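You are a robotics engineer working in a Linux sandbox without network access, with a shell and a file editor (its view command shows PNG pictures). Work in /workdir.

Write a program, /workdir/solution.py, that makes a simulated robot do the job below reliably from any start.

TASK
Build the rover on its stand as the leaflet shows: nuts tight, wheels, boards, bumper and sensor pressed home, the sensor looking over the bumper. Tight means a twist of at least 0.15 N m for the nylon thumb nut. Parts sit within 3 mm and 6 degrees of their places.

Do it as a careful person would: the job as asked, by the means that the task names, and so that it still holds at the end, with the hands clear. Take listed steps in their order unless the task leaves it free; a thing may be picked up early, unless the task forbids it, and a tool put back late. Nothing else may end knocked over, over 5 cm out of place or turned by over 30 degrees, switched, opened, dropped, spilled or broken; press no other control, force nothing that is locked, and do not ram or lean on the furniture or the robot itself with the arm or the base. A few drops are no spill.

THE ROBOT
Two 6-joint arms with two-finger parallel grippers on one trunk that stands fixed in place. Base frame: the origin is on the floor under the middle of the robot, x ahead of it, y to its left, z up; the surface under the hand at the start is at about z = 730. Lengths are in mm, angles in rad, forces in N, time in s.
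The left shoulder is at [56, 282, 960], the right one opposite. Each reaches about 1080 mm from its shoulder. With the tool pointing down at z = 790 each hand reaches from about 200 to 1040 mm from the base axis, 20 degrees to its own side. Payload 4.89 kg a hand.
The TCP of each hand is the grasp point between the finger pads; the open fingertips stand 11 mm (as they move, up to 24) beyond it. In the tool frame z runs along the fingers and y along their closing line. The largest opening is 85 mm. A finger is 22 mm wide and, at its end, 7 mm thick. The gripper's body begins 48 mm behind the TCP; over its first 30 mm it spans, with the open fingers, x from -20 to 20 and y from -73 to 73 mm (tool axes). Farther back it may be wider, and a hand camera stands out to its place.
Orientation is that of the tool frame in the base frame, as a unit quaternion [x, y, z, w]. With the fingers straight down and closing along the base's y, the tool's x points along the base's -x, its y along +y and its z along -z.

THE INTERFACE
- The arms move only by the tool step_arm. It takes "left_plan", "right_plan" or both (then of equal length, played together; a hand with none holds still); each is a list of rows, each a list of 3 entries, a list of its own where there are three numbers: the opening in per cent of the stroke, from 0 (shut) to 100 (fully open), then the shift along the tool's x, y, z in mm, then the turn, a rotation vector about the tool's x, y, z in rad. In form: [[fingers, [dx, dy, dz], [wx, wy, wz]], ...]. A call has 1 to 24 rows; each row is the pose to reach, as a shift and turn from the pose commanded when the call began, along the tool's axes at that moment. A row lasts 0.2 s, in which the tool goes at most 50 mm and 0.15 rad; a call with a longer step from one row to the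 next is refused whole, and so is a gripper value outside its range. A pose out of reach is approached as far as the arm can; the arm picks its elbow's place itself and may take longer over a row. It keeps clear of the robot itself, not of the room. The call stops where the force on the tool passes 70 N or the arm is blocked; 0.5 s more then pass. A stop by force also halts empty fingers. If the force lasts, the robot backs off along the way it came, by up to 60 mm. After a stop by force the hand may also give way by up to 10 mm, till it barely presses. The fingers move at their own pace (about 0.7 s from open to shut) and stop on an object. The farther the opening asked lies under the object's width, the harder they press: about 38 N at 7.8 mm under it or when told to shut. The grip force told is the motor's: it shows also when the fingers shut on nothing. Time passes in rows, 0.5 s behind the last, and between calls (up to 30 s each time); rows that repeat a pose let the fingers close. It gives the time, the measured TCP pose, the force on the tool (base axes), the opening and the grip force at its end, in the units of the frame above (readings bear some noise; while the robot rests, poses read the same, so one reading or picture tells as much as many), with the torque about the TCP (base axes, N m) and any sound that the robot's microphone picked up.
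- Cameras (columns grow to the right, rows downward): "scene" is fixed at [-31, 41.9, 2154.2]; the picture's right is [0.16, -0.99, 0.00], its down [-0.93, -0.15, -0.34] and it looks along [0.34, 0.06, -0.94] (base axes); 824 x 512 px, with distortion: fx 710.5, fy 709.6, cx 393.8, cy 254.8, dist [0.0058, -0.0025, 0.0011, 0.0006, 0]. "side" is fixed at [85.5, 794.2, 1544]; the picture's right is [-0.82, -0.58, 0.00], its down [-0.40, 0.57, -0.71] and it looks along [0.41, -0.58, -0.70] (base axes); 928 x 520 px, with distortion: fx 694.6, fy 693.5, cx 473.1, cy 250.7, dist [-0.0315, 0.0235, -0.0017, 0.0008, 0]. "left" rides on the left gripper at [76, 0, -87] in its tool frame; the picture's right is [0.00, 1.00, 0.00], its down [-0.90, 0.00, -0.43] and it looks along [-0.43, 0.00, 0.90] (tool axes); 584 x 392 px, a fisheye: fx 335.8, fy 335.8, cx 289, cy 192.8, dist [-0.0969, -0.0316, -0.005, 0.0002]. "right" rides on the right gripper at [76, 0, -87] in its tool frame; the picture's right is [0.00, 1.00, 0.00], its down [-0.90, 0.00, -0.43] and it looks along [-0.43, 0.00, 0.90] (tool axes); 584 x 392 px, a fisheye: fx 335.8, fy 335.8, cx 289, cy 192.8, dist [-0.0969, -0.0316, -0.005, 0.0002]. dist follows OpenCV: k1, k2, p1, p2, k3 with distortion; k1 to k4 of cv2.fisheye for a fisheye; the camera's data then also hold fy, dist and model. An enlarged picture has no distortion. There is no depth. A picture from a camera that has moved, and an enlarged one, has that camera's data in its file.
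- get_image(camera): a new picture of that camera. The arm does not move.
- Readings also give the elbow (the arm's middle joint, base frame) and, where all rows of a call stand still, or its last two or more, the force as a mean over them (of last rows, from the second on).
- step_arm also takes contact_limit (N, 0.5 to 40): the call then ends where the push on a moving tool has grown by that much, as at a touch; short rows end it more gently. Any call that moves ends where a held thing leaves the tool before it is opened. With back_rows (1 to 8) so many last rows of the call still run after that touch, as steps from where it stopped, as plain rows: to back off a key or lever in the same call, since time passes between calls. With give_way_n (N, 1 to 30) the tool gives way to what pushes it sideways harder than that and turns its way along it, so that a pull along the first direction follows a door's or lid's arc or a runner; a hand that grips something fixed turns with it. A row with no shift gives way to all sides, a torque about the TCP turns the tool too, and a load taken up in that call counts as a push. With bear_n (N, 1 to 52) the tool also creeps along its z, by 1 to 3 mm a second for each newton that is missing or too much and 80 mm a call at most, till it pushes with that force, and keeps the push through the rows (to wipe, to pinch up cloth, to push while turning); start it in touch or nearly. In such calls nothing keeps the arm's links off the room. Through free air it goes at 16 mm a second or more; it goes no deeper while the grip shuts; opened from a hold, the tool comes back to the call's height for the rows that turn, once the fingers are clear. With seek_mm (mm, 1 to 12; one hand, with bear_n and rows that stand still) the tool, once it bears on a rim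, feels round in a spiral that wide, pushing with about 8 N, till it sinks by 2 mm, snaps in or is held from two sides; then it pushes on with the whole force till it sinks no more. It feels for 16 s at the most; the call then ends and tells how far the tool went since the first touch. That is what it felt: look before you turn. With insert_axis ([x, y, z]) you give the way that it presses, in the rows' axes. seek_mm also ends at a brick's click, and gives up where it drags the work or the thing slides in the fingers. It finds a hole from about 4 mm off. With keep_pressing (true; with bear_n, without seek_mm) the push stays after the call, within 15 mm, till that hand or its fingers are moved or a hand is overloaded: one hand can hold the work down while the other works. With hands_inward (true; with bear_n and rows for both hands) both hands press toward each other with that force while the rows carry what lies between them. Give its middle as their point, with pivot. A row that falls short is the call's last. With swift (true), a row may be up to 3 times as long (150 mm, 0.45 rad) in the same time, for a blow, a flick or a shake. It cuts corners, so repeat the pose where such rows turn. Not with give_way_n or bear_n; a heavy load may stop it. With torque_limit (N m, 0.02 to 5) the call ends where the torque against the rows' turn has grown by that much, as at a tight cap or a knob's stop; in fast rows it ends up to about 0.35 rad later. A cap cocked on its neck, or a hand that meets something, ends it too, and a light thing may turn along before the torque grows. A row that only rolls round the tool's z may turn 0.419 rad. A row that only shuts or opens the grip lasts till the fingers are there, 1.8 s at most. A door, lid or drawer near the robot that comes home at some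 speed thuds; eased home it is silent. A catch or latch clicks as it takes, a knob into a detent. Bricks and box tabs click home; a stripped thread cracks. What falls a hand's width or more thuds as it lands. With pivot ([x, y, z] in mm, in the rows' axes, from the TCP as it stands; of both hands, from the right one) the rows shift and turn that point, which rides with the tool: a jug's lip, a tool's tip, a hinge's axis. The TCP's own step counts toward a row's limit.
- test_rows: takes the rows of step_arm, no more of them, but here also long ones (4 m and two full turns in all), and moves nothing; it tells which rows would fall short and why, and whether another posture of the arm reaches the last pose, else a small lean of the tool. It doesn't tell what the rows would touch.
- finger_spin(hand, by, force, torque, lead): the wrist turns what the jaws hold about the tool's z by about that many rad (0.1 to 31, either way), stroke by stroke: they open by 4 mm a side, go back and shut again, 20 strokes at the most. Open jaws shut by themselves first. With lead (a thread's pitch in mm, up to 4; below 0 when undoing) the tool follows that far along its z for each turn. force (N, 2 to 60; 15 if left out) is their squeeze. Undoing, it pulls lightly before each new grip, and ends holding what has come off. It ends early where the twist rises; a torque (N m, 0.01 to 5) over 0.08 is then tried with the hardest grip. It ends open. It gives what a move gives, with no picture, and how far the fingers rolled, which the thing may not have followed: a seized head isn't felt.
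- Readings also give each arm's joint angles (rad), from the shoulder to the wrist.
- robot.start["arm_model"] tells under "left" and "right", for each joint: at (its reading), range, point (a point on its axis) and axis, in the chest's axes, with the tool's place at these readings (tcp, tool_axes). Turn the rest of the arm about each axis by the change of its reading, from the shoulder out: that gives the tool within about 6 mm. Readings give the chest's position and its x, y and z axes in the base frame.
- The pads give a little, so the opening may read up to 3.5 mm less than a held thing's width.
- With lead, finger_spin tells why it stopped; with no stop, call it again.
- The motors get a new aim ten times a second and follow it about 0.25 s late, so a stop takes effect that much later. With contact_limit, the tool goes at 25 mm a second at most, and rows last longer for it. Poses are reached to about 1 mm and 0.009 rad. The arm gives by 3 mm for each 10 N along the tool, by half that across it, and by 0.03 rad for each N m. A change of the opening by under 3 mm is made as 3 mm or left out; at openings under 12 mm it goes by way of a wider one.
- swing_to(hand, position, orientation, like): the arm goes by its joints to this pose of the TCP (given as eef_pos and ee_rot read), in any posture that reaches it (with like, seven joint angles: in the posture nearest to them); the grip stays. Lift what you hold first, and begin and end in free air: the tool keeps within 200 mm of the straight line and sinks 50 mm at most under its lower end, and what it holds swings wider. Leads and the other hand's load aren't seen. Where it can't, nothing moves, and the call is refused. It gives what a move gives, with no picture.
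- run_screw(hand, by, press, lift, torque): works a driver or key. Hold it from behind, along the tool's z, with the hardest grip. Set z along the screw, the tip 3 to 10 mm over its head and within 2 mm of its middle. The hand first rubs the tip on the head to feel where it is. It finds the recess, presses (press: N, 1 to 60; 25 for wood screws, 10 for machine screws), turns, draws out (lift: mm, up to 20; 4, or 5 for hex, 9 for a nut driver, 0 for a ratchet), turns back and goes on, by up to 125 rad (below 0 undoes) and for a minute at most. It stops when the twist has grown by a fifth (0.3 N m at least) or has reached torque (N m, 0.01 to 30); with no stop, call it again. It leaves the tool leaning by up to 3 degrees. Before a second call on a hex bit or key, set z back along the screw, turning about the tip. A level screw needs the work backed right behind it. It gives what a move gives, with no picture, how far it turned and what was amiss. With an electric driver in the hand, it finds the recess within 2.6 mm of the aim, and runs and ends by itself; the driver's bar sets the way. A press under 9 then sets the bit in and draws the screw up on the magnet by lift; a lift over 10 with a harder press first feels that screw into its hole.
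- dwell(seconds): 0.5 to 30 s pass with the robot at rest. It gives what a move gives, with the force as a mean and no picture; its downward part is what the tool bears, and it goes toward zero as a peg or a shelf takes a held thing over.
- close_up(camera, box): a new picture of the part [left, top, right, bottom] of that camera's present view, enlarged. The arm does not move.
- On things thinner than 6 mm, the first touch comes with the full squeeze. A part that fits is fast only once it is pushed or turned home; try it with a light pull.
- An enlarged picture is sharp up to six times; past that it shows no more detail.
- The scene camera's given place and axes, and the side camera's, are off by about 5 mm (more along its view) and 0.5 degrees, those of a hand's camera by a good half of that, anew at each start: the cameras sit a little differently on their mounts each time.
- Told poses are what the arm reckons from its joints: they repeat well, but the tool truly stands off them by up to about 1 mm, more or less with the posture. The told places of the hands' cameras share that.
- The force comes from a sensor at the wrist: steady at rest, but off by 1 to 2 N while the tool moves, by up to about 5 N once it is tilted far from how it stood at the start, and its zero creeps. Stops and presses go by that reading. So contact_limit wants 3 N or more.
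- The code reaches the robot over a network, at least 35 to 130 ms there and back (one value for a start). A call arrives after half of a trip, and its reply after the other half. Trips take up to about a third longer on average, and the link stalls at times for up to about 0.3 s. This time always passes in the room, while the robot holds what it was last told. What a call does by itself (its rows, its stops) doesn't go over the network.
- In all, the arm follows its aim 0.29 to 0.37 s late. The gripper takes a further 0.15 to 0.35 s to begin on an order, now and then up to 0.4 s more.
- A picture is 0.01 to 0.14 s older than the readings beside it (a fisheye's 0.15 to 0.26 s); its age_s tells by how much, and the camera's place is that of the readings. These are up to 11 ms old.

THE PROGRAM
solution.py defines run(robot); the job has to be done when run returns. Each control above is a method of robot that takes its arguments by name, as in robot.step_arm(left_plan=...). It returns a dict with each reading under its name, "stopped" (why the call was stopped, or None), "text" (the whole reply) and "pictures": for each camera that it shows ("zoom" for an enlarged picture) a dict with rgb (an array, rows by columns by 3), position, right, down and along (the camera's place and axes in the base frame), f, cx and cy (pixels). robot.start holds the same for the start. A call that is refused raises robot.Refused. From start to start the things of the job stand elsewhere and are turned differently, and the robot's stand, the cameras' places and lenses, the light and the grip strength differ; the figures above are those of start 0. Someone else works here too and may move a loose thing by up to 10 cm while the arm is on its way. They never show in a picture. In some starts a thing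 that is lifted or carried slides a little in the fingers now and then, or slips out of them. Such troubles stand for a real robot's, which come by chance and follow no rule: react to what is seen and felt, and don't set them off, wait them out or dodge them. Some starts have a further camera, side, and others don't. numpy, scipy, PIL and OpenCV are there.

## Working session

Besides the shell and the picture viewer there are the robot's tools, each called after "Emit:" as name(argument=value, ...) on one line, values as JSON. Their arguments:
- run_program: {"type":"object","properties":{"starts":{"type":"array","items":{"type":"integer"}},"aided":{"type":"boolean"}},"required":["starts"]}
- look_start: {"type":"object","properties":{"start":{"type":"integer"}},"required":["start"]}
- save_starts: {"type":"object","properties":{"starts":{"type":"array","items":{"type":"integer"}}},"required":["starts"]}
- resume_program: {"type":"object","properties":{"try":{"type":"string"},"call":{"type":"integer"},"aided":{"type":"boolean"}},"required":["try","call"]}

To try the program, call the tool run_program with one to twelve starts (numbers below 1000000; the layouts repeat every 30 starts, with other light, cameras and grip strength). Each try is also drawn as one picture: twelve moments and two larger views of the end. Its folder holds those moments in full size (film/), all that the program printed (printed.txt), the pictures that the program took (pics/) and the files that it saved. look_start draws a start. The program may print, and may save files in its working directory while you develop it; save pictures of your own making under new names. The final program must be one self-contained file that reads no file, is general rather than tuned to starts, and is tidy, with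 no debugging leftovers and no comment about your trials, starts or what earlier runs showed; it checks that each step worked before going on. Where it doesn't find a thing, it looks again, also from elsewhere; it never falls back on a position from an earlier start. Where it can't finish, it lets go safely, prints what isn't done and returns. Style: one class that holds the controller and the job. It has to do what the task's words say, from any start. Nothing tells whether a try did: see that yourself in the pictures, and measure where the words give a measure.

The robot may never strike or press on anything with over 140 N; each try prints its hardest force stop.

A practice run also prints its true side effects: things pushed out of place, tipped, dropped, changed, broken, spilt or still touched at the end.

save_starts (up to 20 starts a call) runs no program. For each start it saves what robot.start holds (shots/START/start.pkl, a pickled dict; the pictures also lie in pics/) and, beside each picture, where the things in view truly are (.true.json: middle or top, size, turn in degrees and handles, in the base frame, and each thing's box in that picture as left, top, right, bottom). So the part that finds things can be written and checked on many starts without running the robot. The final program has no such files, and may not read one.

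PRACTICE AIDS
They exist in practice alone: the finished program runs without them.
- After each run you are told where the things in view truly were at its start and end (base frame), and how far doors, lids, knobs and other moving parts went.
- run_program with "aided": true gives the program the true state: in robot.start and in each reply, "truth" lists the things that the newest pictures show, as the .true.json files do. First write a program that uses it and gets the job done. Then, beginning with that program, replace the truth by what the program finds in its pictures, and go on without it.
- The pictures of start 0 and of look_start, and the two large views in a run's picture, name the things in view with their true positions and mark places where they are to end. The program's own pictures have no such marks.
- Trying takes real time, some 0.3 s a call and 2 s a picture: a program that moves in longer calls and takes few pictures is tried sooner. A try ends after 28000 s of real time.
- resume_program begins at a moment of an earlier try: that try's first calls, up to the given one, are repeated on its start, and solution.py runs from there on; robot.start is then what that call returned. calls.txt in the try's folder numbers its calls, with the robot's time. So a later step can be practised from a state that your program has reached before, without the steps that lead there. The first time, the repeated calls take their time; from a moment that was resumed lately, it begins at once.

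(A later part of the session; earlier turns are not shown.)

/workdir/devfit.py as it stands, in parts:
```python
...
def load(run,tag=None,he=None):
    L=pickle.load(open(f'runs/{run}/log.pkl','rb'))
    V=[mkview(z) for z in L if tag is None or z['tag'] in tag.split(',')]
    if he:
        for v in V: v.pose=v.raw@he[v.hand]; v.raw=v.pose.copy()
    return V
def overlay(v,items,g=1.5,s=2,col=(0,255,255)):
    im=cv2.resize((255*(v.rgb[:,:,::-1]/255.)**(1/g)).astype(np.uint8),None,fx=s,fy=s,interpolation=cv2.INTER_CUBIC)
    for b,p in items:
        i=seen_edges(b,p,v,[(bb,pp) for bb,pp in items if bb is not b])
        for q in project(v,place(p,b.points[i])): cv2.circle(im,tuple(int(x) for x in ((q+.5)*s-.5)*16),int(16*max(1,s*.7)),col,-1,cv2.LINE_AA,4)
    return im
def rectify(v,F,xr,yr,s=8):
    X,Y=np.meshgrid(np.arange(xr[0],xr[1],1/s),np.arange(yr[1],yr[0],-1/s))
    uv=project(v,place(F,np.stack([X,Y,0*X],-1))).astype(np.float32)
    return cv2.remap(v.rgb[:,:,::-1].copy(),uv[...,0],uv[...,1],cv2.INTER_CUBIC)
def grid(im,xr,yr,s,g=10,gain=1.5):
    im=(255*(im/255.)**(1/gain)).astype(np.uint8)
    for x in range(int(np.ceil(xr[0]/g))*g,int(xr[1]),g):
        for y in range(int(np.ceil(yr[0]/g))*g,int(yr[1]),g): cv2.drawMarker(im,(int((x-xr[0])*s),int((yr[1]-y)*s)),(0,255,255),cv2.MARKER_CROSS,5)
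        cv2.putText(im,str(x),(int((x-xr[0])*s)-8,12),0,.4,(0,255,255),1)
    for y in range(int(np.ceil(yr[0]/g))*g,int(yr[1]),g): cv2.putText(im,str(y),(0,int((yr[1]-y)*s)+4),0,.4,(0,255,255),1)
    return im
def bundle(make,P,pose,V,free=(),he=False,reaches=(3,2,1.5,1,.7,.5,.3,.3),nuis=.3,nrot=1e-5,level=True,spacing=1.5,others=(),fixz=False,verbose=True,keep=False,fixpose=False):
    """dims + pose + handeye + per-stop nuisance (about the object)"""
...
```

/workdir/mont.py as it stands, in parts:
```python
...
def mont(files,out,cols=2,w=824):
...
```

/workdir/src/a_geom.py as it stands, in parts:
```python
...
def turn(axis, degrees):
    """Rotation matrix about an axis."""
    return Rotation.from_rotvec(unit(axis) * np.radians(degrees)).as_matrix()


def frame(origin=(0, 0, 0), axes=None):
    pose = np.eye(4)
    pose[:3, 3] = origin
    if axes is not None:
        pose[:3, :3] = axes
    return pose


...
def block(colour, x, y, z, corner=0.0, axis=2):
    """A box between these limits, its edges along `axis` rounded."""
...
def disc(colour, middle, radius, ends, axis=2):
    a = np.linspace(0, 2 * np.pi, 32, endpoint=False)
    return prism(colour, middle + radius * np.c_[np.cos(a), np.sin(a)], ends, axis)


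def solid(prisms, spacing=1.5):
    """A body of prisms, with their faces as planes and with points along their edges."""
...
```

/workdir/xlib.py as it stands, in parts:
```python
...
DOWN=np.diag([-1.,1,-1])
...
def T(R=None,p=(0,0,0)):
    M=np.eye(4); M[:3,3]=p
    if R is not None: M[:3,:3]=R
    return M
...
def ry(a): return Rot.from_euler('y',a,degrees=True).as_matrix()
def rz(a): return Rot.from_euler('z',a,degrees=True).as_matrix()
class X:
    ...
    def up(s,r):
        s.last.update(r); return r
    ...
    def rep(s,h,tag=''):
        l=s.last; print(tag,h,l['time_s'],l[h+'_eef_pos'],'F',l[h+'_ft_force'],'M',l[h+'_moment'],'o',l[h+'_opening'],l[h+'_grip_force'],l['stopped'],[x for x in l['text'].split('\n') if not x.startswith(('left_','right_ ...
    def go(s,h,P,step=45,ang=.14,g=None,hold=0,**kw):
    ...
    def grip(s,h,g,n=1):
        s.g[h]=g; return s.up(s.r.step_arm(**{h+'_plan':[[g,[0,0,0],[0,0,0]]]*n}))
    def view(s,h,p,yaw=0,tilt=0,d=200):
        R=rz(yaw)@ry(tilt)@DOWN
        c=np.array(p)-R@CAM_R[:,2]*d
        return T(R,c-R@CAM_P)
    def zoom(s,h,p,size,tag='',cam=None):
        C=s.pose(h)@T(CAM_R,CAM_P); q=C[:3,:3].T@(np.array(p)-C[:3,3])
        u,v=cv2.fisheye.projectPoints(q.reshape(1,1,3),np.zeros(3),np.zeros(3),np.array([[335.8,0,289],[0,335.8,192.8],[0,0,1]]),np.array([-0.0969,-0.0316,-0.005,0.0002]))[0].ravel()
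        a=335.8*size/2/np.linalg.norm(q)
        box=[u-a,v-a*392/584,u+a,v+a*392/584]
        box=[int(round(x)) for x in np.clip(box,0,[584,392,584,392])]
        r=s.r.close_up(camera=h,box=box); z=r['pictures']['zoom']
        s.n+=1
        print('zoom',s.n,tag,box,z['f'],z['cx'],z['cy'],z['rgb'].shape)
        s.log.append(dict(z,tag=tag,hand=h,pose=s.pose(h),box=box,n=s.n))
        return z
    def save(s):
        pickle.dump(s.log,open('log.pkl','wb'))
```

View /workdir/v/a.png

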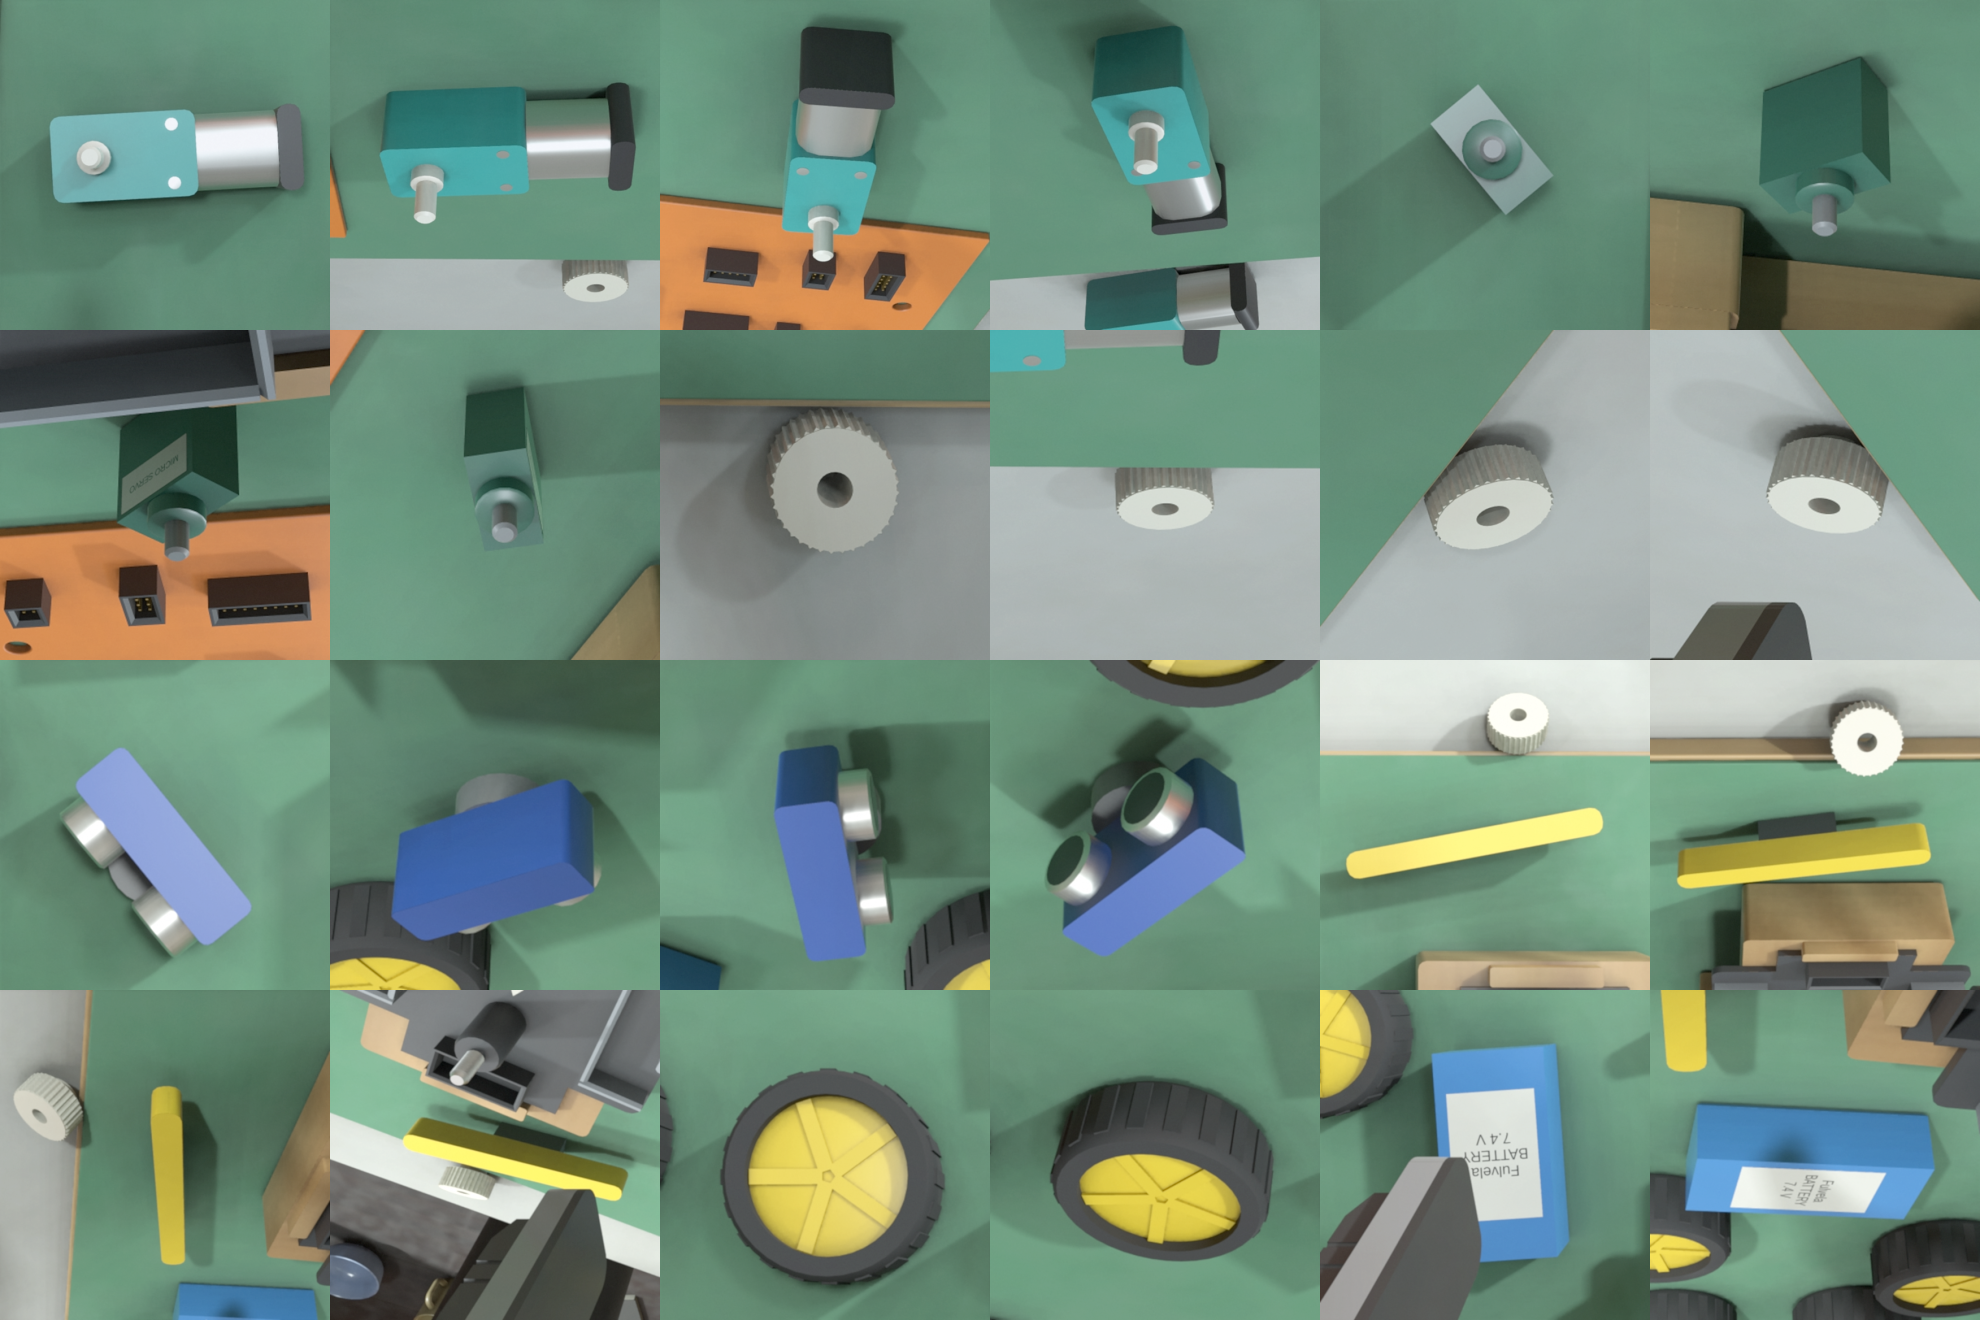

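```bash
cd /workdir; cat >> devmodels.py <<'E'
def motor(p):
    return [block('teal',(p.g0,32),(-p.w,p.w),(0,p.h),p.r),disc('steel',(0,p.cz),p.cr,(p.k1,p.g0),0),block('black',(-32,p.k1),(-p.kw,p.kw),(p.k0,p.kh),p.kr),
      disc('white',(p.sx,0),p.br,(p.h,p.bh)),disc('white',(p.sx,0),p.sr,(p.bh,p.sh))]+[disc('steel',(p.dx,s*p.dy),p.dr,(p.h,p.h+.1)) for s in (1,-1)]
MOTOR=dict(g0=-5,w=11,h=19,r=2.5,cz=9.5,cr=9.4,k1=-26.5,kw=11,k0=0,kh=19,kr=2.5,sx=22,br=4,bh=21.5,sr=2.6,sh=33,dx=1,dy=7.5,dr=1.6)
def servo(p):
    return [block('green',(-p.a,p.a),(-p.b,p.b),(0,p.h)),disc('green',(p.x,0),p.r,(p.h,p.h2)),disc('steel',(p.x,0),p.sr,(p.h2,p.h3))]
SERVO=dict(a=11.5,b=6,h=23,x=0,r=5.6,h2=27,sr=2.4,h3=35)
def nut(p):
    return [disc('white',(0,0),p.r,(p.z0,14)),disc('dark',(0,0),p.hr,(14,14.1))]
NUT=dict(r=11,z0=4,hr=3)
def wheel(p):
    return [disc('black',(0,0),p.r,(0,p.h)),disc('yellow',(0,0),p.hr,(p.h,p.h+.1))]
WHEEL=dict(r=27.3,h=20,hr=20.5)
def battery(p):
    return [block('blue',(-p.a,p.a),(-p.b,p.b),(0,p.h)),block('white',(-p.la,p.la),(-p.lb,p.lb),(p.h,p.h+.1))]
BATTERY=dict(a=36,b=19,h=19.5,la=23,lb=14)
def sensor(p):
    return [block('navy',(p.x0,p.x1),(-p.b,p.b),(p.z0,p.z1),p.r),disc('grey',(0,0),p.fr,(0,p.z0))]+[disc('steel',(s*p.ey,p.ez),p.er,(p.x1,p.ex),0) for s in(1,-1)]
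SENSOR=dict(x0=-6,x1=6,b=22,z0=9,z1=29,r=2,fr=10,ey=13,ez=19,er=7.5,ex=13)
def bumper(p):
    return [block('yellow',(-p.a,p.a),(-p.b,p.b),(p.z0,p.z1),p.r),block('black',(p.x0,p.x1),(-p.fb,p.fb),(0,p.z0))]
BUMPER=dict(a=5,b=45,z0=10,z1=22,r=4,x0=-5,x1=5,fb=15)
def ctrl(p):
    return [block('purple',(-31,31),(-16,16),(p.z0,p.z1),p.r),block('beige',(p.a0,p.a1),(p.b0,p.b1),(p.z1,p.h),1),block('steel',(p.c0,p.c1),(p.d0,p.d1),(p.z1,p.h2),1.5),block('black',(p.e0,p.e1),(p.f0,p.f1),(p.z1,p.h3))]
def recv(p):
    return [block('pcb',(-20,20),(-12,12),(p.z0,p.z1),p.r),block('beige',(p.a0,p.a1),(p.b0,p.b1),(p.z1,p.h),1)]
def driver(p):
    return [block('red',(-17,17),(-15,15),(p.z0,p.z1),p.r),block('black',(p.a0,p.a1),(p.b0,p.b1),(p.z1,p.h))]
E
python3 - <<'E'
from devmodels import *
he=pickle.load(open('he0.pkl','rb'))
R=(3,3,2,2,1.5,1,1,.7,.5,.5,.3,.3,.2)
ims=[]
for tag,mk,P,pose,fix in [('motor',motor,MOTOR,frame([635,396.8,741],turn(EZ,-86)),[]),('servo',servo,SERVO,frame([622,198.8,741],turn(EZ,40)),[]),('nut',nut,NUT,frame([733,429.8,730]),[])]:
    V=load('006_start0',tag,he)
    _,pose,_=bundle(mk,P,pose,V,reaches=R[:7],nuis=.5,spacing=.7,keep=True,verbose=False)
    P,pose,_=bundle(mk,P,pose,V,free=[k for k in P if k not in fix],reaches=R[5:],nuis=.3,spacing=.7,keep=True)
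    b=solid(mk(Record(**P)),1); ims+=[overlay(V[i],[(b,pose)]) for i in (2,4)]
V=load('006_start0','battery'); pose=frame([489,-57,741],turn(EZ,4))
P,pose,H=bundle(battery,BATTERY,pose,V,he=True,reaches=(5,5,4,4)+R[:7],nuis=.3)
P,pose,H=bundle(battery,BATTERY,pose,V,he=True,free=['h','la','lb','b'],reaches=(5,5,4,4)+R,nuis=.3)
he['right']=H; pickle.dump(he,open('he0.pkl','wb'))
for tag,c,z,yaw,r in [('ctrl',(682,-236),749.5,-20,40),('recv',(702,-137),749.5,89,30),('driver',(685,-31),749.5,116,30),('sensor',(585,-72),770,0,40),('bumper',(428,62),763,0,60)]:
    V=load('006_start0',tag,he); F=frame([*c,z],turn(EZ,yaw)); s=250/r
    ims.append(grid(rectify(V[0],F,(-r,r),(-r,r),s),(-r,r),(-r,r),s,10,1.2))
mont(ims,'v/a.png',4,500)
E
```

```text
pose [633.93 396.45 740.89] [  0.    -0.   -86.45] med 0.042 inl 0.91 nuis [0.05 0.05 0.04 0.   0.   0.  ]
{'g0': -5.02, 'w': 11.05, 'h': 19.02, 'r': 2.69, 'cz': 9.4, 'cr': 10.38, 'k1': -26.01, 'kw': 10.97, 'k0': 0.0, 'kh': 19.0, 'kr': 2.53, 'sx': 21.04, 'br': 4.24, 'bh': 22.67, 'sr': 2.71, 'sh': 32.26, 'dx': 1.0, 'dy': 7.51, 'dr': 1.62}
pose [621.06 196.82 741.39] [ 0.    0.   39.76] med 0.034 inl 0.86 nuis [0.04 0.05 0.03 0.   0.   0.  ]
{'a': 11.52, 'b': 6.04, 'h': 23.86, 'x': 0.03, 'r': 5.79, 'h2': 27.54, 'sr': 2.4, 'h3': 34.17}
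pose [732.02 428.79 730.86] [ 0.   -0.    9.18] med 0.079 inl 0.72 nuis [0.1  0.07 0.05 0.   0.   0.  ]
{'r': 11.52, 'z0': 4.04, 'hr': 3.29}
pose [487.59 -57.12 740.87] [-0.    0.    4.34] med 0.227 inl 0.5 nuis [0.16 0.17 0.18 0.   0.   0.  ]
he [-1.04 -3.91 -5.22] [ 0.06  0.37 -0.3 ]
pose [487.3  -56.9  741.88] [-0.   0.   4.2] med 0.031 inl 0.94 nuis [0.11 0.17 0.11 0.   0.   0.  ]
he [-0.22 -3.89 -4.1 ] [ 0.07  0.2  -0.24]
{'h': 18.09, 'la': 22.07, 'lb': 15.1, 'b': 19.08}
```

View /workdir/v/a.png

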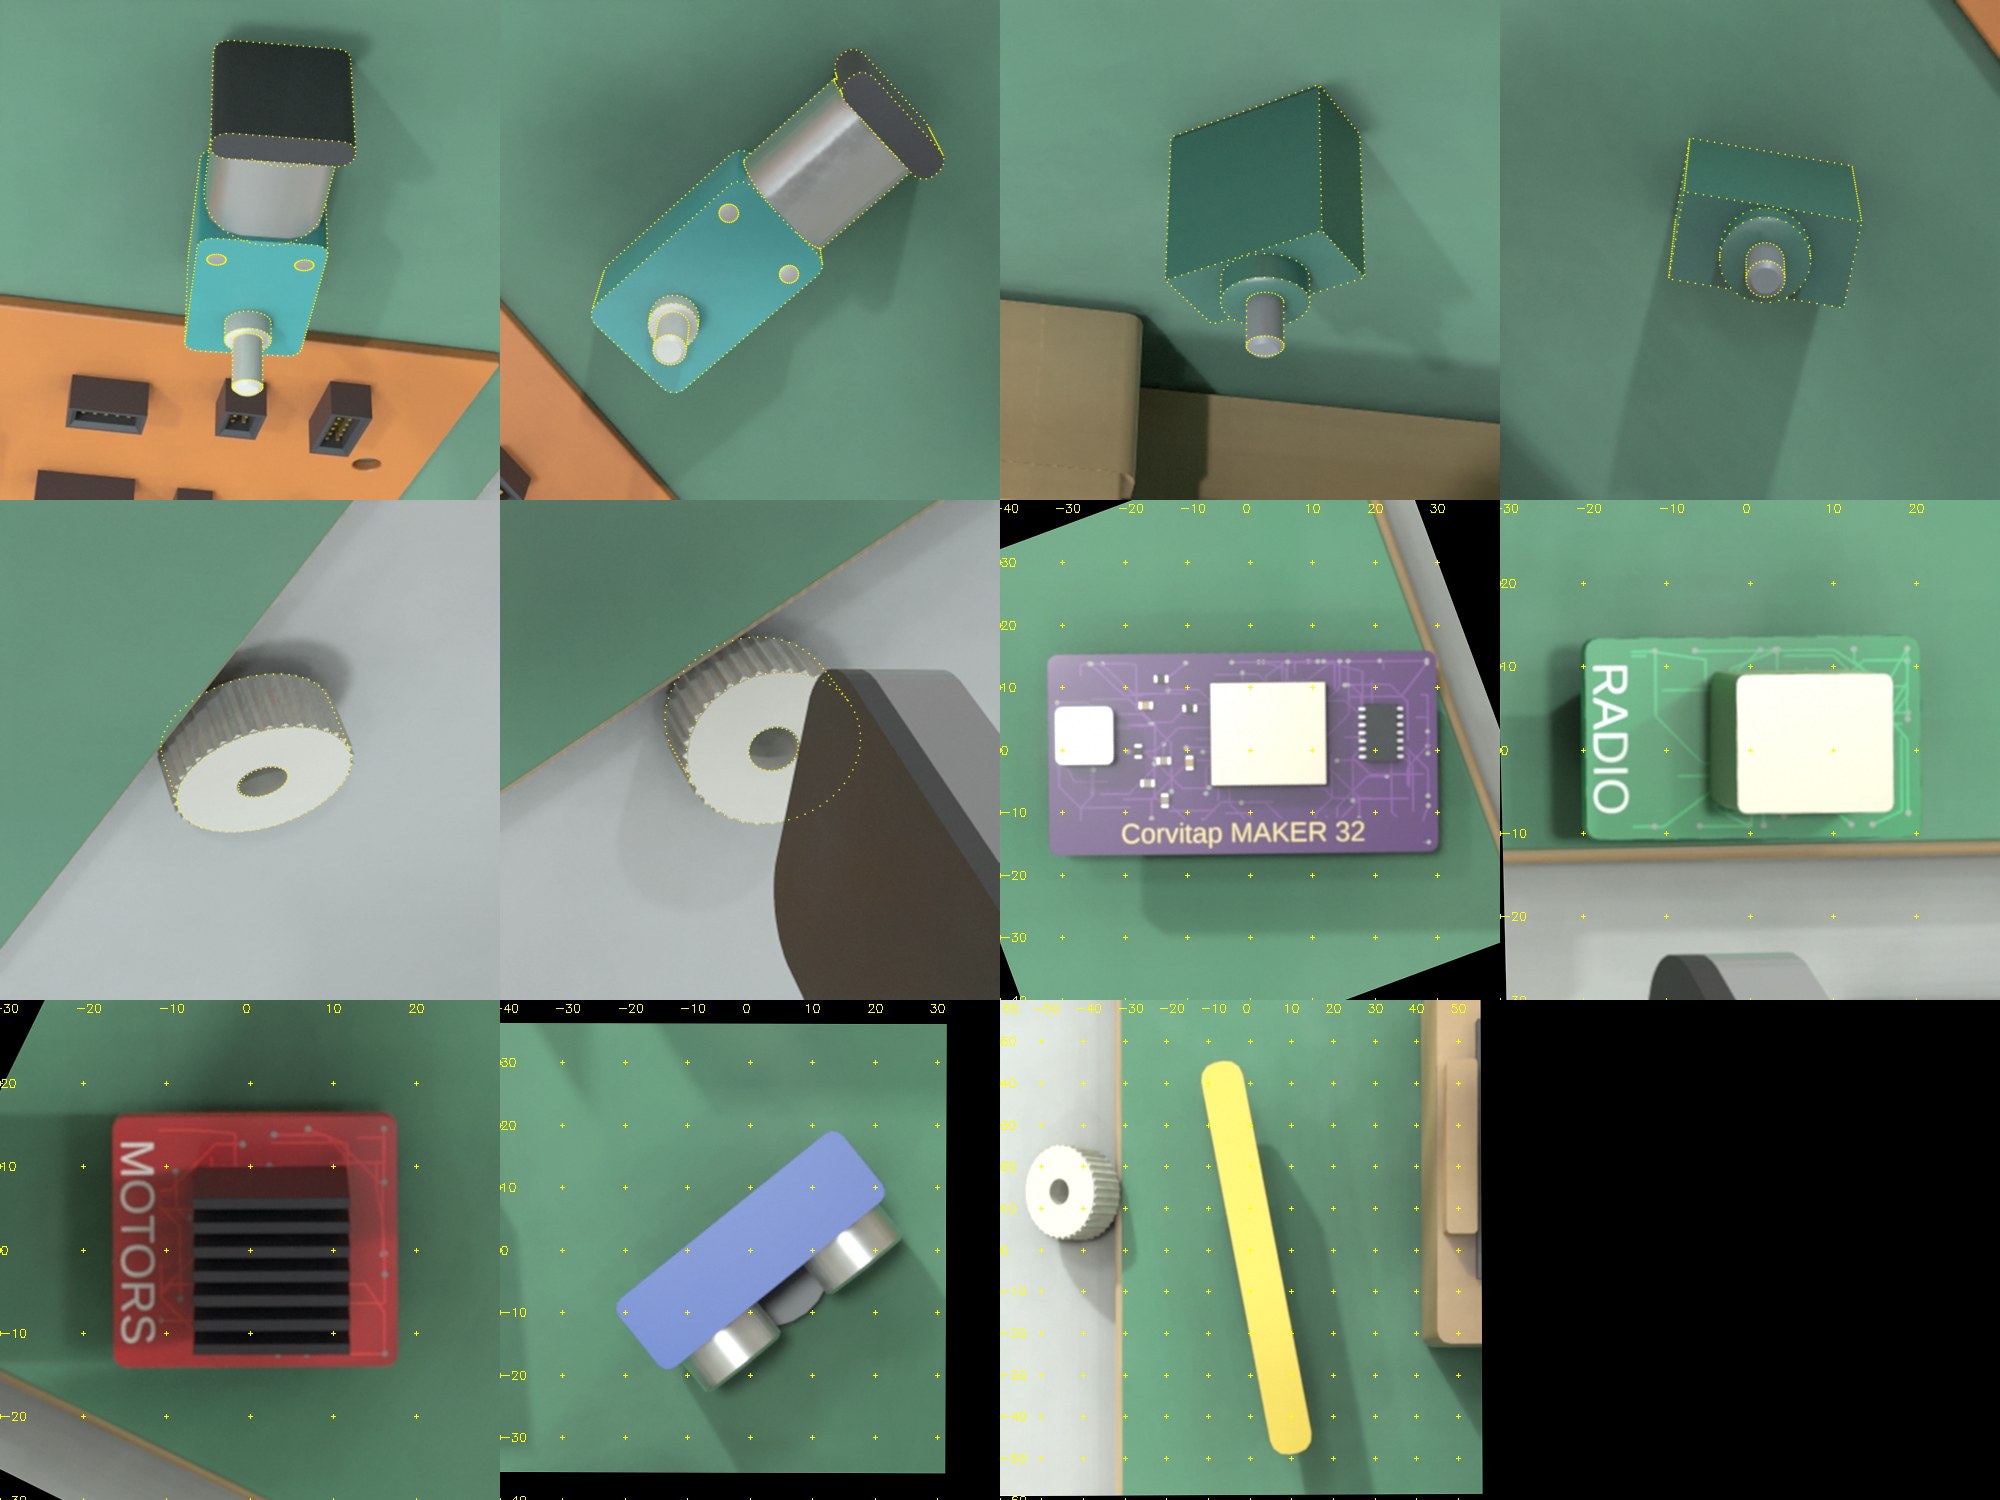

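```bash
cd /workdir; cat >> xlib.py <<'E'
def tip(w): return 11+np.sqrt(57.5**2-(37-(85.2-w)/2)**2)-44
def axes(z,x):
    z=np.array(z,float); z/=np.linalg.norm(z); x=np.array(x,float); x-=z*(x@z); x/=np.linalg.norm(x); return np.c_[x,np.cross(z,x),z]
E
sed -i "s/        print('zoom',s.n/        0 and print('zoom',s.n/; s/pose=s.pose(h),box=box/pose=s.pose(h),last={k:v for k,v in s.last.items() if k!='pictures'},box=box/" xlib.py
cat > solution.py <<'E'
import sys; sys.path.insert(0,'/workdir')
from xlib import *
def run(robot):
    x=X(robot)
    def show(h,tag,c,yaw,w,ztip,size=70,extra=14):
        o='left' if h=='right' else 'right'; s=1 if h=='right' else -1
        R=rz(yaw)@DOWN; P=T(R,[*c,ztip+tip(w)]); U=T(R,[*c,920])
        x.go(h,U,g=min(100,(w+extra)/.85)); x.go(h,P,step=30); x.grip(h,max(0,(w-6)/.85),2); x.rep(h,tag)
        x.go(h,U); x.rep(h,tag)
        x.zoom(h,(x.pose(h)@[0,0,20,1])[:3],size,tag+'_own')
        p=np.array([600,0,1000.])
        for z,rolls in [((.64,.77*s,0),(0,90,-90)),((.2,.95*s,.25),(0,)),((.9,.2*s,-.2),(0,90))]:
            for r in rolls:
                x.go(h,T(axes(z,(0,0,-1))@rz(r*s),p))
                if r==0 and z[2]==0: x.go(o,x.view(o,p,-90*s,25.4-72,250))
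                x.zoom(o,(x.pose(h)@[0,0,22,1])[:3],size,tag)
        x.go(o,T(DOWN,[500,350*s,1080]))
        x.go(h,U); x.go(h,T(R,P[:3,3]+[0,0,.5]),step=25); x.grip(h,min(100,(w+extra)/.85),2); x.go(h,U)
    x.go('left',T(DOWN,[500,350,1080]))
    show('right','ctrl',(681,-236),-20,32,745,85)
    show('right','recv',(703,-137),89,24,745)
    show('right','driver',(685,-31),-64,30,745)
    show('right','sensor',(584.5,-71.5),39,12,763)
    show('right','bumper',(429.5,60.5),-80,10,754,120)
    show('right','wheel',(564,-140),90,55,746,90)
    show('right','battery',(487.5,-57),4,38,748,100)
    x.go('right',T(DOWN,[500,-350,1080]))
    show('left','nut',(732,428.7),0,22,736,50)
    show('left','servo',(621,196.8),40,12,755,60)
    show('left','motor',(634,388),-86,22,746,90)
    x.save()
E
```

```text
(no output)
```

Emit:
run_program(starts=[0])

```text
start 0: the program ran to its end; ended at 451 s after 232 calls; force stops 0; side effects: none; picture: runs/007_start0/film.png
truly, at the start (base frame, mm): battery pack middle [489.0, -57.0, 751.0], turned -86.0 degrees; gear motor middle [435.0, 454.0, 757.0], turned -87.0 degrees; gear motor middle [634.0, 395.0, 757.0], turned 94.0 degrees; gear motor middle [512.0, 404.0, 757.0], turned 136.0 degrees; gear motor middle [650.0, 520.0, 741.0], turned -171.0 degrees; top deck middle [608.0, 290.0, 749.0], turned -92.0 degrees; head servo middle [621.0, 197.0, 758.0], turned 40.0 degrees; rover wheel middle [449.0, -120.0, 751.0], turned 2.0 degrees; rover wheel middle [473.0, -232.0, 751.0], turned -90.0 degrees; rover wheel middle [565.0, -140.0, 751.0], turned -90.0 degrees; rover wheel middle [552.0, -214.0, 751.0], turned -84.0 degrees; nylon thumb nut middle [732.0, 428.0, 737.0], turned 147.0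 degrees; nylon thumb nut middle [384.0, 81.0, 739.0], turned 109.0 degrees; drive controller middle [682.0, -236.0, 748.0], turned -20.0 degrees; motor driver board middle [685.0, -31.0, 752.0], turned 26.0 degrees; remote receiver middle [702.0, -137.0, 750.0], turned -1.0 degrees
truly, at the end (base frame, mm): battery pack middle [490.0, -57.0, 751.0], turned -86.0 degrees; gear motor middle [435.0, 454.0, 757.0], turned -87.0 degrees; gear motor middle [634.0, 395.0, 757.0], turned 94.0 degrees; gear motor middle [512.0, 404.0, 757.0], turned 136.0 degrees; gear motor middle [650.0, 520.0, 741.0], turned -171.0 degrees; top deck middle [608.0, 290.0, 749.0], turned -92.0 degrees; head servo middle [622.0, 198.0, 758.0], turned 40.0 degrees; rover wheel middle [449.0, -120.0, 751.0], turned 2.0 degrees; rover wheel middle [473.0, -232.0, 751.0], turned -90.0 degrees; rover wheel middle [566.0, -140.0, 751.0], turned -90.0 degrees; rover wheel middle [552.0, -214.0, 751.0], turned -84.0 degrees; nylon thumb nut middle [732.0, 428.0, 737.0], turned 146.0 degrees; nylon thumb nut middle [384.0, 81.0, 739.0], turned 109.0 degrees; drive controller middle [682.0, -236.0, 748.0], turned -20.0 degrees; motor driver board middle [686.0, -30.0, 752.0], turned 26.0 degrees; remote receiver middle [700.0, -137.0, 750.0], turned 1.0 degrees
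ctrl right 6.8 [680.4, -236.8, 767.8] F [0.6, 0.0, 0.5] M [0.0, 0.11, -0.01] o 32.0 21.9 None []
ctrl right 8.3 [681.3, -235.6, 920.5] F [-0.1, 0.2, -0.7] M [-0.03, 0.0, -0.01] o 32.0 21.8 None []
recv right 51.4 [702.9, -136.9, 769.2] F [-0.4, -0.1, 0.1] M [0.0, -0.04, 0.01] o 23.5 18.8 None []
recv right 52.9 [702.3, -136.9, 920.0] F [0.3, 0.3, -0.5] M [-0.07, 0.07, -0.01] o 23.5 19.4 None []
driver right 99.1 [684.6, -31.2, 768.6] F [0.6, 0.3, 0.4] M [-0.05, 0.08, 0.0] o 30.0 22.3 None []
driver right 100.6 [684.9, -30.2, 920.1] F [0.2, 0.1, -0.2] M [-0.04, 0.06, -0.02] o 30.0 21.8 None []
sensor right 143.6 [583.6, -71.9, 787.7] F [-0.1, -0.2, 1.0] M [-0.05, 0.07, 0.02] o 21.2 38.4 None []
sensor right 144.9 [584.8, -71.9, 919.8] F [0.5, 0.5, -0.5] M [-0.1, 0.08, -0.02] o 21.2 37.6 None []
bumper right 188.7 [429.3, 60.2, 778.1] F [0.2, 0.1, 0.3] M [-0.05, 0.04, 0.01] o 10.0 25.0 None []
bumper right 190.2 [429.1, 60.7, 920.4] F [0.0, -0.2, -0.5] M [0.01, 0.01, -0.01] o 10.0 25.0 None []
wheel right 234.4 [563.6, -139.7, 766.3] F [-0.3, 0.0, 0.4] M [0.0, -0.02, 0.0] o 54.5 22.6 None []
wheel right 235.9 [564.2, -140.7, 920.0] F [-0.1, -0.1, -0.5] M [0.01, 0.01, -0.01] o 54.5 22.1 None []
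battery right 280.5 [486.9, -56.6, 770.6] F [-0.5, 0.0, 0.4] M [0.01, 0.0, -0.01] o 38.0 22.2 None []
battery right 282.0 [487.6, -57.3, 920.1] F [0.2, -0.1, -1.3] M [0.01, 0.05, -0.02] o 38.0 22.5 None []
nut left 326.9 [732.5, 428.6, 760.6] F [-0.9, 0.3, 1.1] M [-0.04, -0.14, -0.03] o 22.0 22.3 None []
nut left 328.4 [732.0, 428.6, 919.6] F [-1.0, -0.1, 0.0] M [-0.01, -0.15, -0.02] o 22.0 22.7 None []
servo left 370.1 [620.2, 196.1, 779.9] F [-0.3, -0.4, 0.9] M [0.06, -0.05, -0.01] o 12.0 23.8 None []
servo left 371.6 [621.2, 197.4, 919.9] F [-1.4, -0.4, -0.1] M [0.06, -0.19, -0.02] o 12.0 24.5 None []
motor left 414.0 [634.0, 387.6, 770.2] F [-0.4, 0.3, 0.7] M [-0.08, -0.04, -0.01] o 22.0 22.2 None []
motor left 415.5 [633.3, 387.5, 920.4] F [-0.7, 1.1, -0.7] M [-0.18, -0.1, -0.02] o 22.0 22.7 None []
```

```bash
cd /workdir; ls -la --time-style=full-iso runs/007_start0/{solution.py,log.pkl}; python3 - <<'E'
from devmodels import *
ims=[]
for tag in 'ctrl recv driver sensor bumper wheel battery nut servo motor'.split():
    V=load('007_start0',tag); O=load('007_start0',tag+'_own')
    ims+=[(255*(v.rgb[:,:,::-1]/255.)**(1/1.5)).astype(np.uint8) for v in (O[0],V[0],V[3],V[4])]
mont(ims,'v/a.png',8,250)
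E
```

```text
-rw-r--r-- 1 agent agent 71772290 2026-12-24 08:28:46.684284087 +0000 runs/007_start0/log.pkl
-rw-r--r-- 1 agent agent     1568 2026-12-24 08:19:57.766505387 +0000 runs/007_start0/solution.py
```

View /workdir/v/a.png

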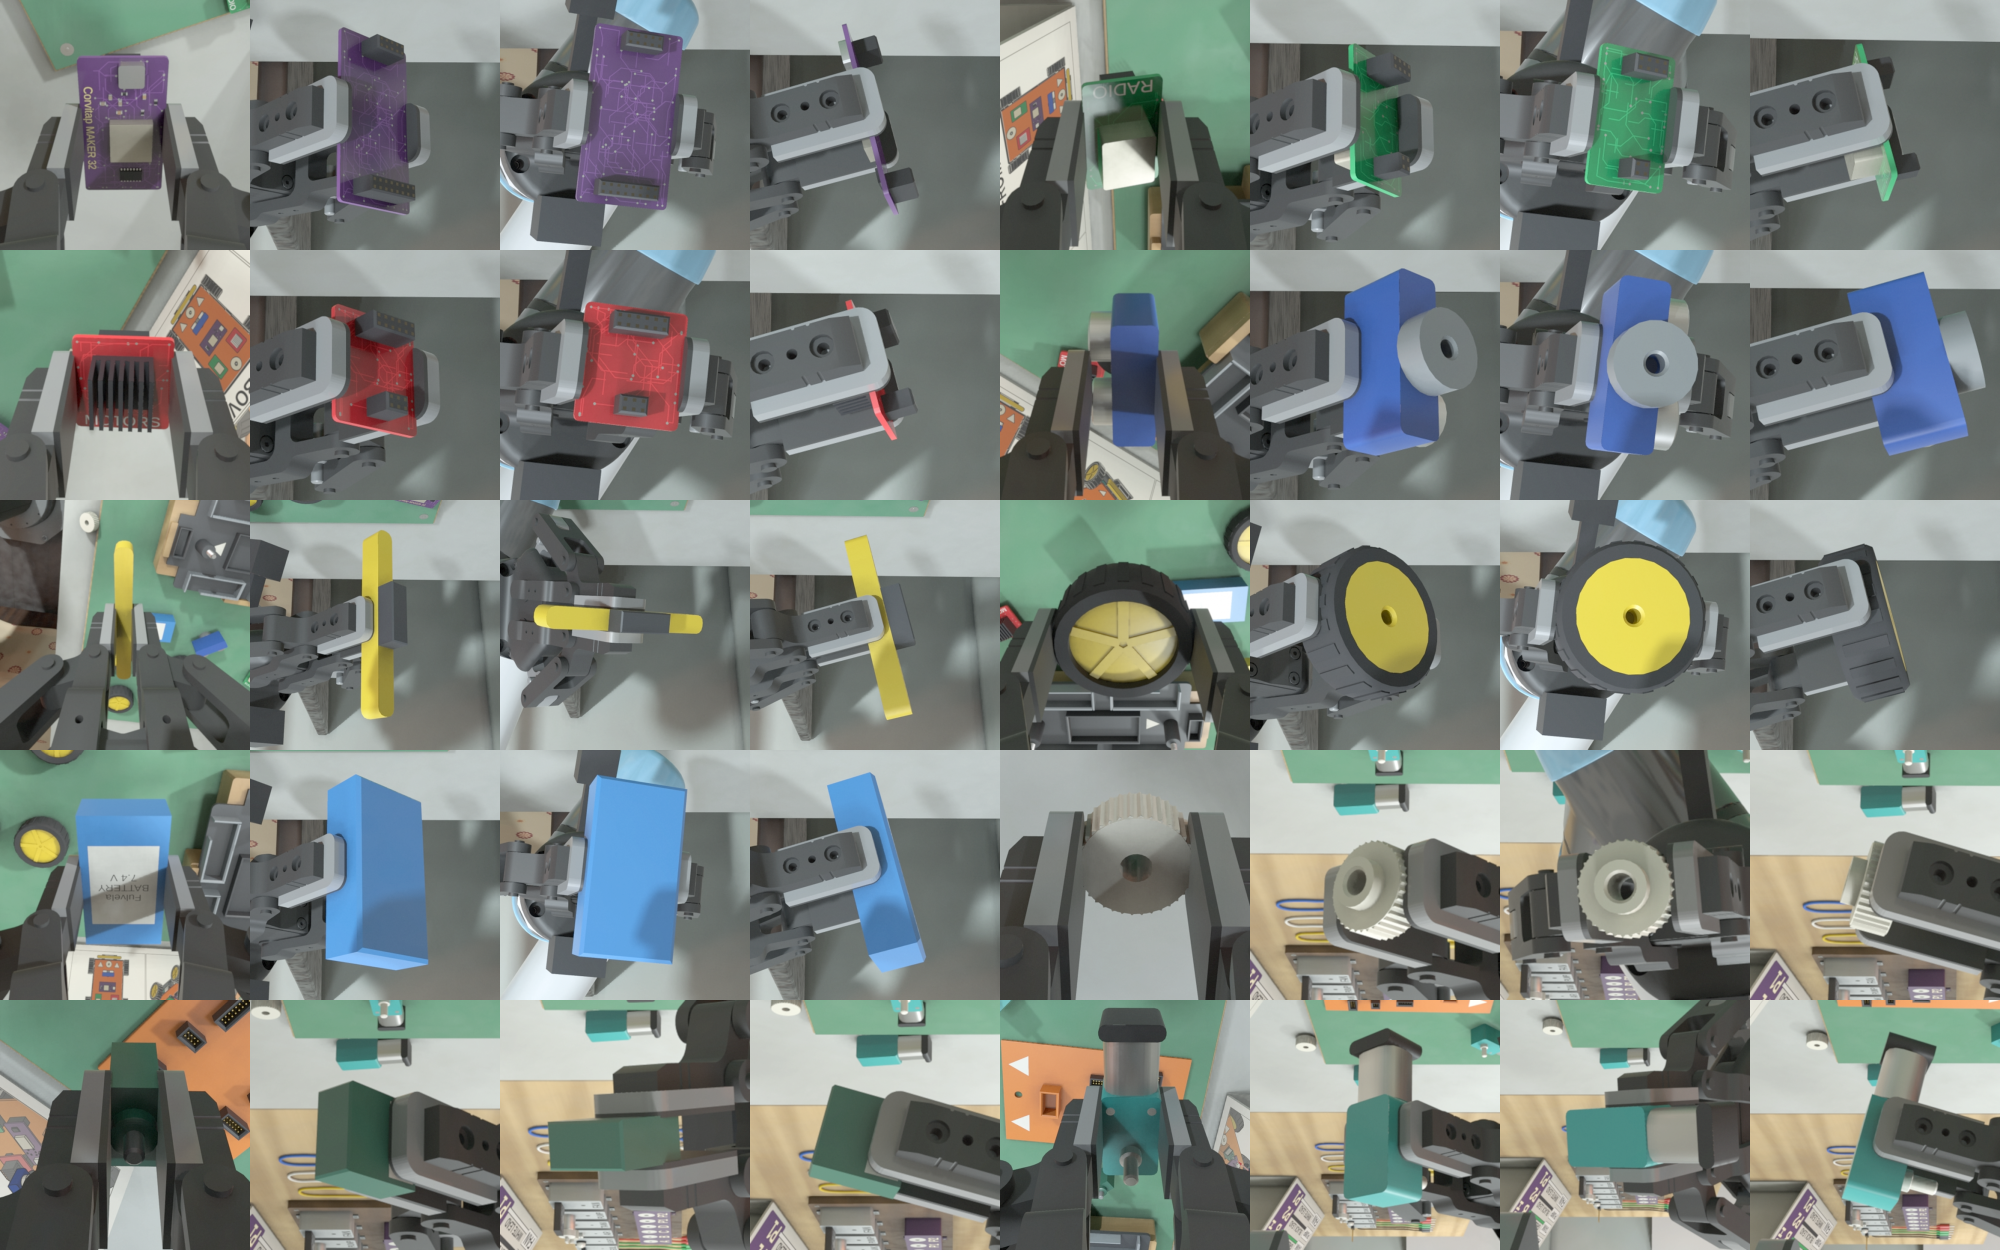

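```bash
cd /workdir; cat > solution.py <<'E'
import sys; sys.path.insert(0,'/workdir')
from xlib import *
def run(robot):
    x=X(robot)
    def own(h,tag):
        r=robot.close_up(camera=h,box=[110,150,470,392]); x.log.append(dict(r['pictures']['zoom'],tag=tag,hand=h,pose=x.pose(h),last={k:v for k,v in x.last.items() if k!='pictures'}))
    # gripper seen by the other hand
    p=np.array([600,-60,1000.])
    x.go('left',T(axes((0,-.9,-.43),(0,0,1)),[600,200,1000]))
    x.go('right',T(rz(90)@DOWN,p))
    for g in (100,65,25):
        x.grip('right',g); x.zoom('left',p+[0,0,40],200,'front'); x.log[-1]['other']=x.pose('right')
    x.zoom('left',p+[0,0,100],600,'front'); x.log[-1]['other']=x.pose('right')
    x.go('right',T(DOWN,p))
    x.zoom('left',p+[0,0,40],230,'front'); x.log[-1]['other']=x.pose('right')
    x.zoom('left',p+[0,0,100],600,'front'); x.log[-1]['other']=x.pose('right')
    x.go('right',T(DOWN,[450,-400,1100]))
    # calibration set
    for h,s in (('left',1),('right',-1)):
        for c,yaw,tilt in [((540,90,900),0,0),((450,190,900),0,0),((450,-10,900),0,0),((500,90,1100),0,0),((600,20,950),90,0),((560,160,950),-90,0),((570,90,980),160*s,0),((620,90,950),0,25),((580,90,950),90,-20)]:
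            x.go(h,T(rz(yaw)@ry(tilt)@DOWN,c),g=100); x.zoom(h,(585,85,780),230,'cal')
        x.go(h,T(DOWN,[450,130*s+85,830]))
        for g in (100,70,45,20):
            x.grip(h,g,2); own(h,'fing')
        x.go(h,T(DOWN,[450,400*s,1100]),g=100)
    # accuracy: repeated relative steps
    h='left'
    x.go(h,T(DOWN,[450,250,850])); x.rep(h,'arr')
    x.up(robot.dwell(seconds=1)); x.rep(h,'dwell')
    for d in ([.5,0,0],[.5,0,0],[0,.3,0],[0,.3,0],[0,0,.5],[-1,-.6,-.5],[20,0,0],[-20,0,0],[0,0,40],[0,0,-40]):
        x.up(robot.step_arm(left_plan=[[100,d,[0,0,0]]])); x.rep(h,str(d))
    for g in (100,65,25,0):
        x.go(h,T(DOWN,[450,250,775]),g=g,hold=3)
        x.go(h,T(DOWN,[450,250,745]),step=2,contact_limit=4); 
        x.up(robot.dwell(seconds=.5)); x.rep(h,'touch %d'%g); print(x.pose(h)[2,3]-tip(x.last['left_opening']))
    x.go(h,T(DOWN,[550,300,1000]),g=100)
    for c in ((800,100,800),(800,300,800),(900,-100,900)):
        x.zoom(h,c,500,'leaf')
    x.save()
E
```

```text
(no output)
```

Emit:
run_program(starts=[0])

```text
start 0: the program ran to its end; ended at 126 s after 97 calls; force stops 0; side effects: none; picture: runs/008_start0/film.png
truly, at the start (base frame, mm): battery pack middle [489.0, -57.0, 751.0], turned -86.0 degrees; gear motor middle [435.0, 454.0, 757.0], turned -87.0 degrees; gear motor middle [634.0, 395.0, 757.0], turned 94.0 degrees; gear motor middle [512.0, 404.0, 757.0], turned 136.0 degrees; gear motor middle [650.0, 520.0, 741.0], turned -171.0 degrees; top deck middle [608.0, 290.0, 749.0], turned -92.0 degrees; head servo middle [621.0, 197.0, 758.0], turned 40.0 degrees; rover wheel middle [449.0, -120.0, 751.0], turned 2.0 degrees; rover wheel middle [473.0, -232.0, 751.0], turned -90.0 degrees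; rover wheel middle [565.0, -140.0, 751.0], turned -90.0 degrees; rover wheel middle [552.0, -214.0, 751.0], turned -84.0 degrees; nylon thumb nut middle [732.0, 428.0, 737.0], turned 147.0 degrees; nylon thumb nut middle [384.0, 81.0, 739.0], turned 109.0 degrees; drive controller middle [682.0, -236.0, 748.0], turned -20.0 degrees; motor driver board middle [685.0, -31.0, 752.0], turned 26.0 degrees; remote receiver middle [702.0, -137.0, 750.0], turned -1.0 degrees
truly, at the end (base frame, mm): battery pack middle [489.0, -57.0, 751.0], turned -86.0 degrees; gear motor middle [435.0, 454.0, 757.0], turned -87.0 degrees; gear motor middle [634.0, 395.0, 757.0], turned 94.0 degrees; gear motor middle [512.0, 404.0, 757.0], turned 136.0 degrees; gear motor middle [650.0, 520.0, 741.0], turned -171.0 degrees; top deck middle [608.0, 290.0, 749.0], turned -92.0 degrees; head servo middle [621.0, 197.0, 758.0], turned 40.0 degrees; rover wheel middle [449.0, -120.0, 751.0], turned 2.0 degrees; rover wheel middle [473.0, -232.0, 751.0], turned -90.0 degrees; rover wheel middle [565.0, -140.0, 751.0], turned -90.0 degrees; rover wheel middle [552.0, -214.0, 751.0], turned -84.0 degrees; nylon thumb nut middle [732.0, 428.0, 737.0], turned 147.0 degrees; nylon thumb nut middle [384.0, 81.0, 739.0], turned 109.0 degrees; drive controller middle [682.0, -236.0, 748.0], turned -20.0 degrees; motor driver board middle [685.0, -31.0, 752.0], turned 26.0 degrees; remote receiver middle [702.0, -137.0, 750.0], turned -1.0 degrees
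0.01] o 85.2 0.1 None []
[-20, 0, 0] left 101.7 [450.2, 250.2, 850.1] F [-0.9, 0.0, -0.3] M [-0.01, -0.14, -0.02] o 85.2 0.0 None []
[0, 0, 40] left 102.6 [450.2, 250.8, 810.3] F [-0.4, 0.3, 1.1] M [-0.07, -0.05, -0.01] o 85.2 0.0 None []
[0, 0, -40] left 103.5 [450.2, 250.0, 850.1] F [-0.7, -0.3, -0.5] M [0.02, -0.11, -0.04] o 85.2 0.0 None []
STOP left 108.6 [449.9, 250.0, 752.0] F [-0.5, 1.4, 2.1] M [-0.15, -0.03, -0.03] o 85.2 0.1 stopped in row 14 (left hand): the force on the tool changed by as much as was asked; the commanded pose now lies on the row's line, as far along as the tool got ["stopped in row 14 (left hand): the force on the tool changed by as much as was asked; the commanded pose now lies on the row's line, as far along as the tool got"]
touch 100 left 109.7 [449.8, 250.0, 752.1] F [-0.4, 1.2, 1.9] M [-0.1, -0.06, 0.0] o 85.2 0.0 None []
741.0857977466364
STOP left 113.6 [450.4, 250.1, 761.0] F [-0.3, 0.1, 0.6] M [-0.05, -0.09, -0.02] o 55.2 0.2 stopped in row 9 (left hand): the force on the tool changed by as much as was asked; the commanded pose now lies on the row's line, as far along as the tool got ["stopped in row 9 (left hand): the force on the tool changed by as much as was asked; the commanded pose now lies on the row's line, as far along as the tool got"]
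touch 65 left 114.6 [450.4, 250.0, 761.0] F [-0.4, 0.3, 0.8] M [-0.04, -0.07, -0.03] o 55.2 0.0 None []
740.8751470590271
STOP left 118.2 [449.8, 250.0, 765.0] F [0.3, 0.0, 1.1] M [-0.01, -0.02, -0.01] o 21.2 0.0 stopped in row 7 (left hand): the force on the tool changed by as much as was asked; the commanded pose now lies on the row's line, as far along as the tool got ["stopped in row 7 (left hand): the force on the tool changed by as much as was asked; the commanded pose now lies on the row's line, as far along as the tool got"]
touch 25 left 119.2 [449.7, 250.0, 765.1] F [0.1, 0.2, 0.8] M [-0.02, 0.01, -0.02] o 21.2 0.0 None []
740.817803813052
STOP left 122.8 [450.7, 249.9, 764.9] F [0.4, -0.2, 0.8] M [-0.02, 0.01, -0.01] o 0.0 29.4 stopped in row 8 (left hand): the force on the tool changed by as much as was asked; the commanded pose now lies on the row's line, as far along as the tool got ["stopped in row 8 (left hand): the force on the tool changed by as much as was asked; the commanded pose now lies on the row's line, as far along as the tool got"]
touch 0 left 123.8 [450.6, 249.9, 764.9] F [0.3, -0.1, 0.5] M [-0.01, 0.04, -0.02] o 0.0 29.4 None []
740.6733453712345
```

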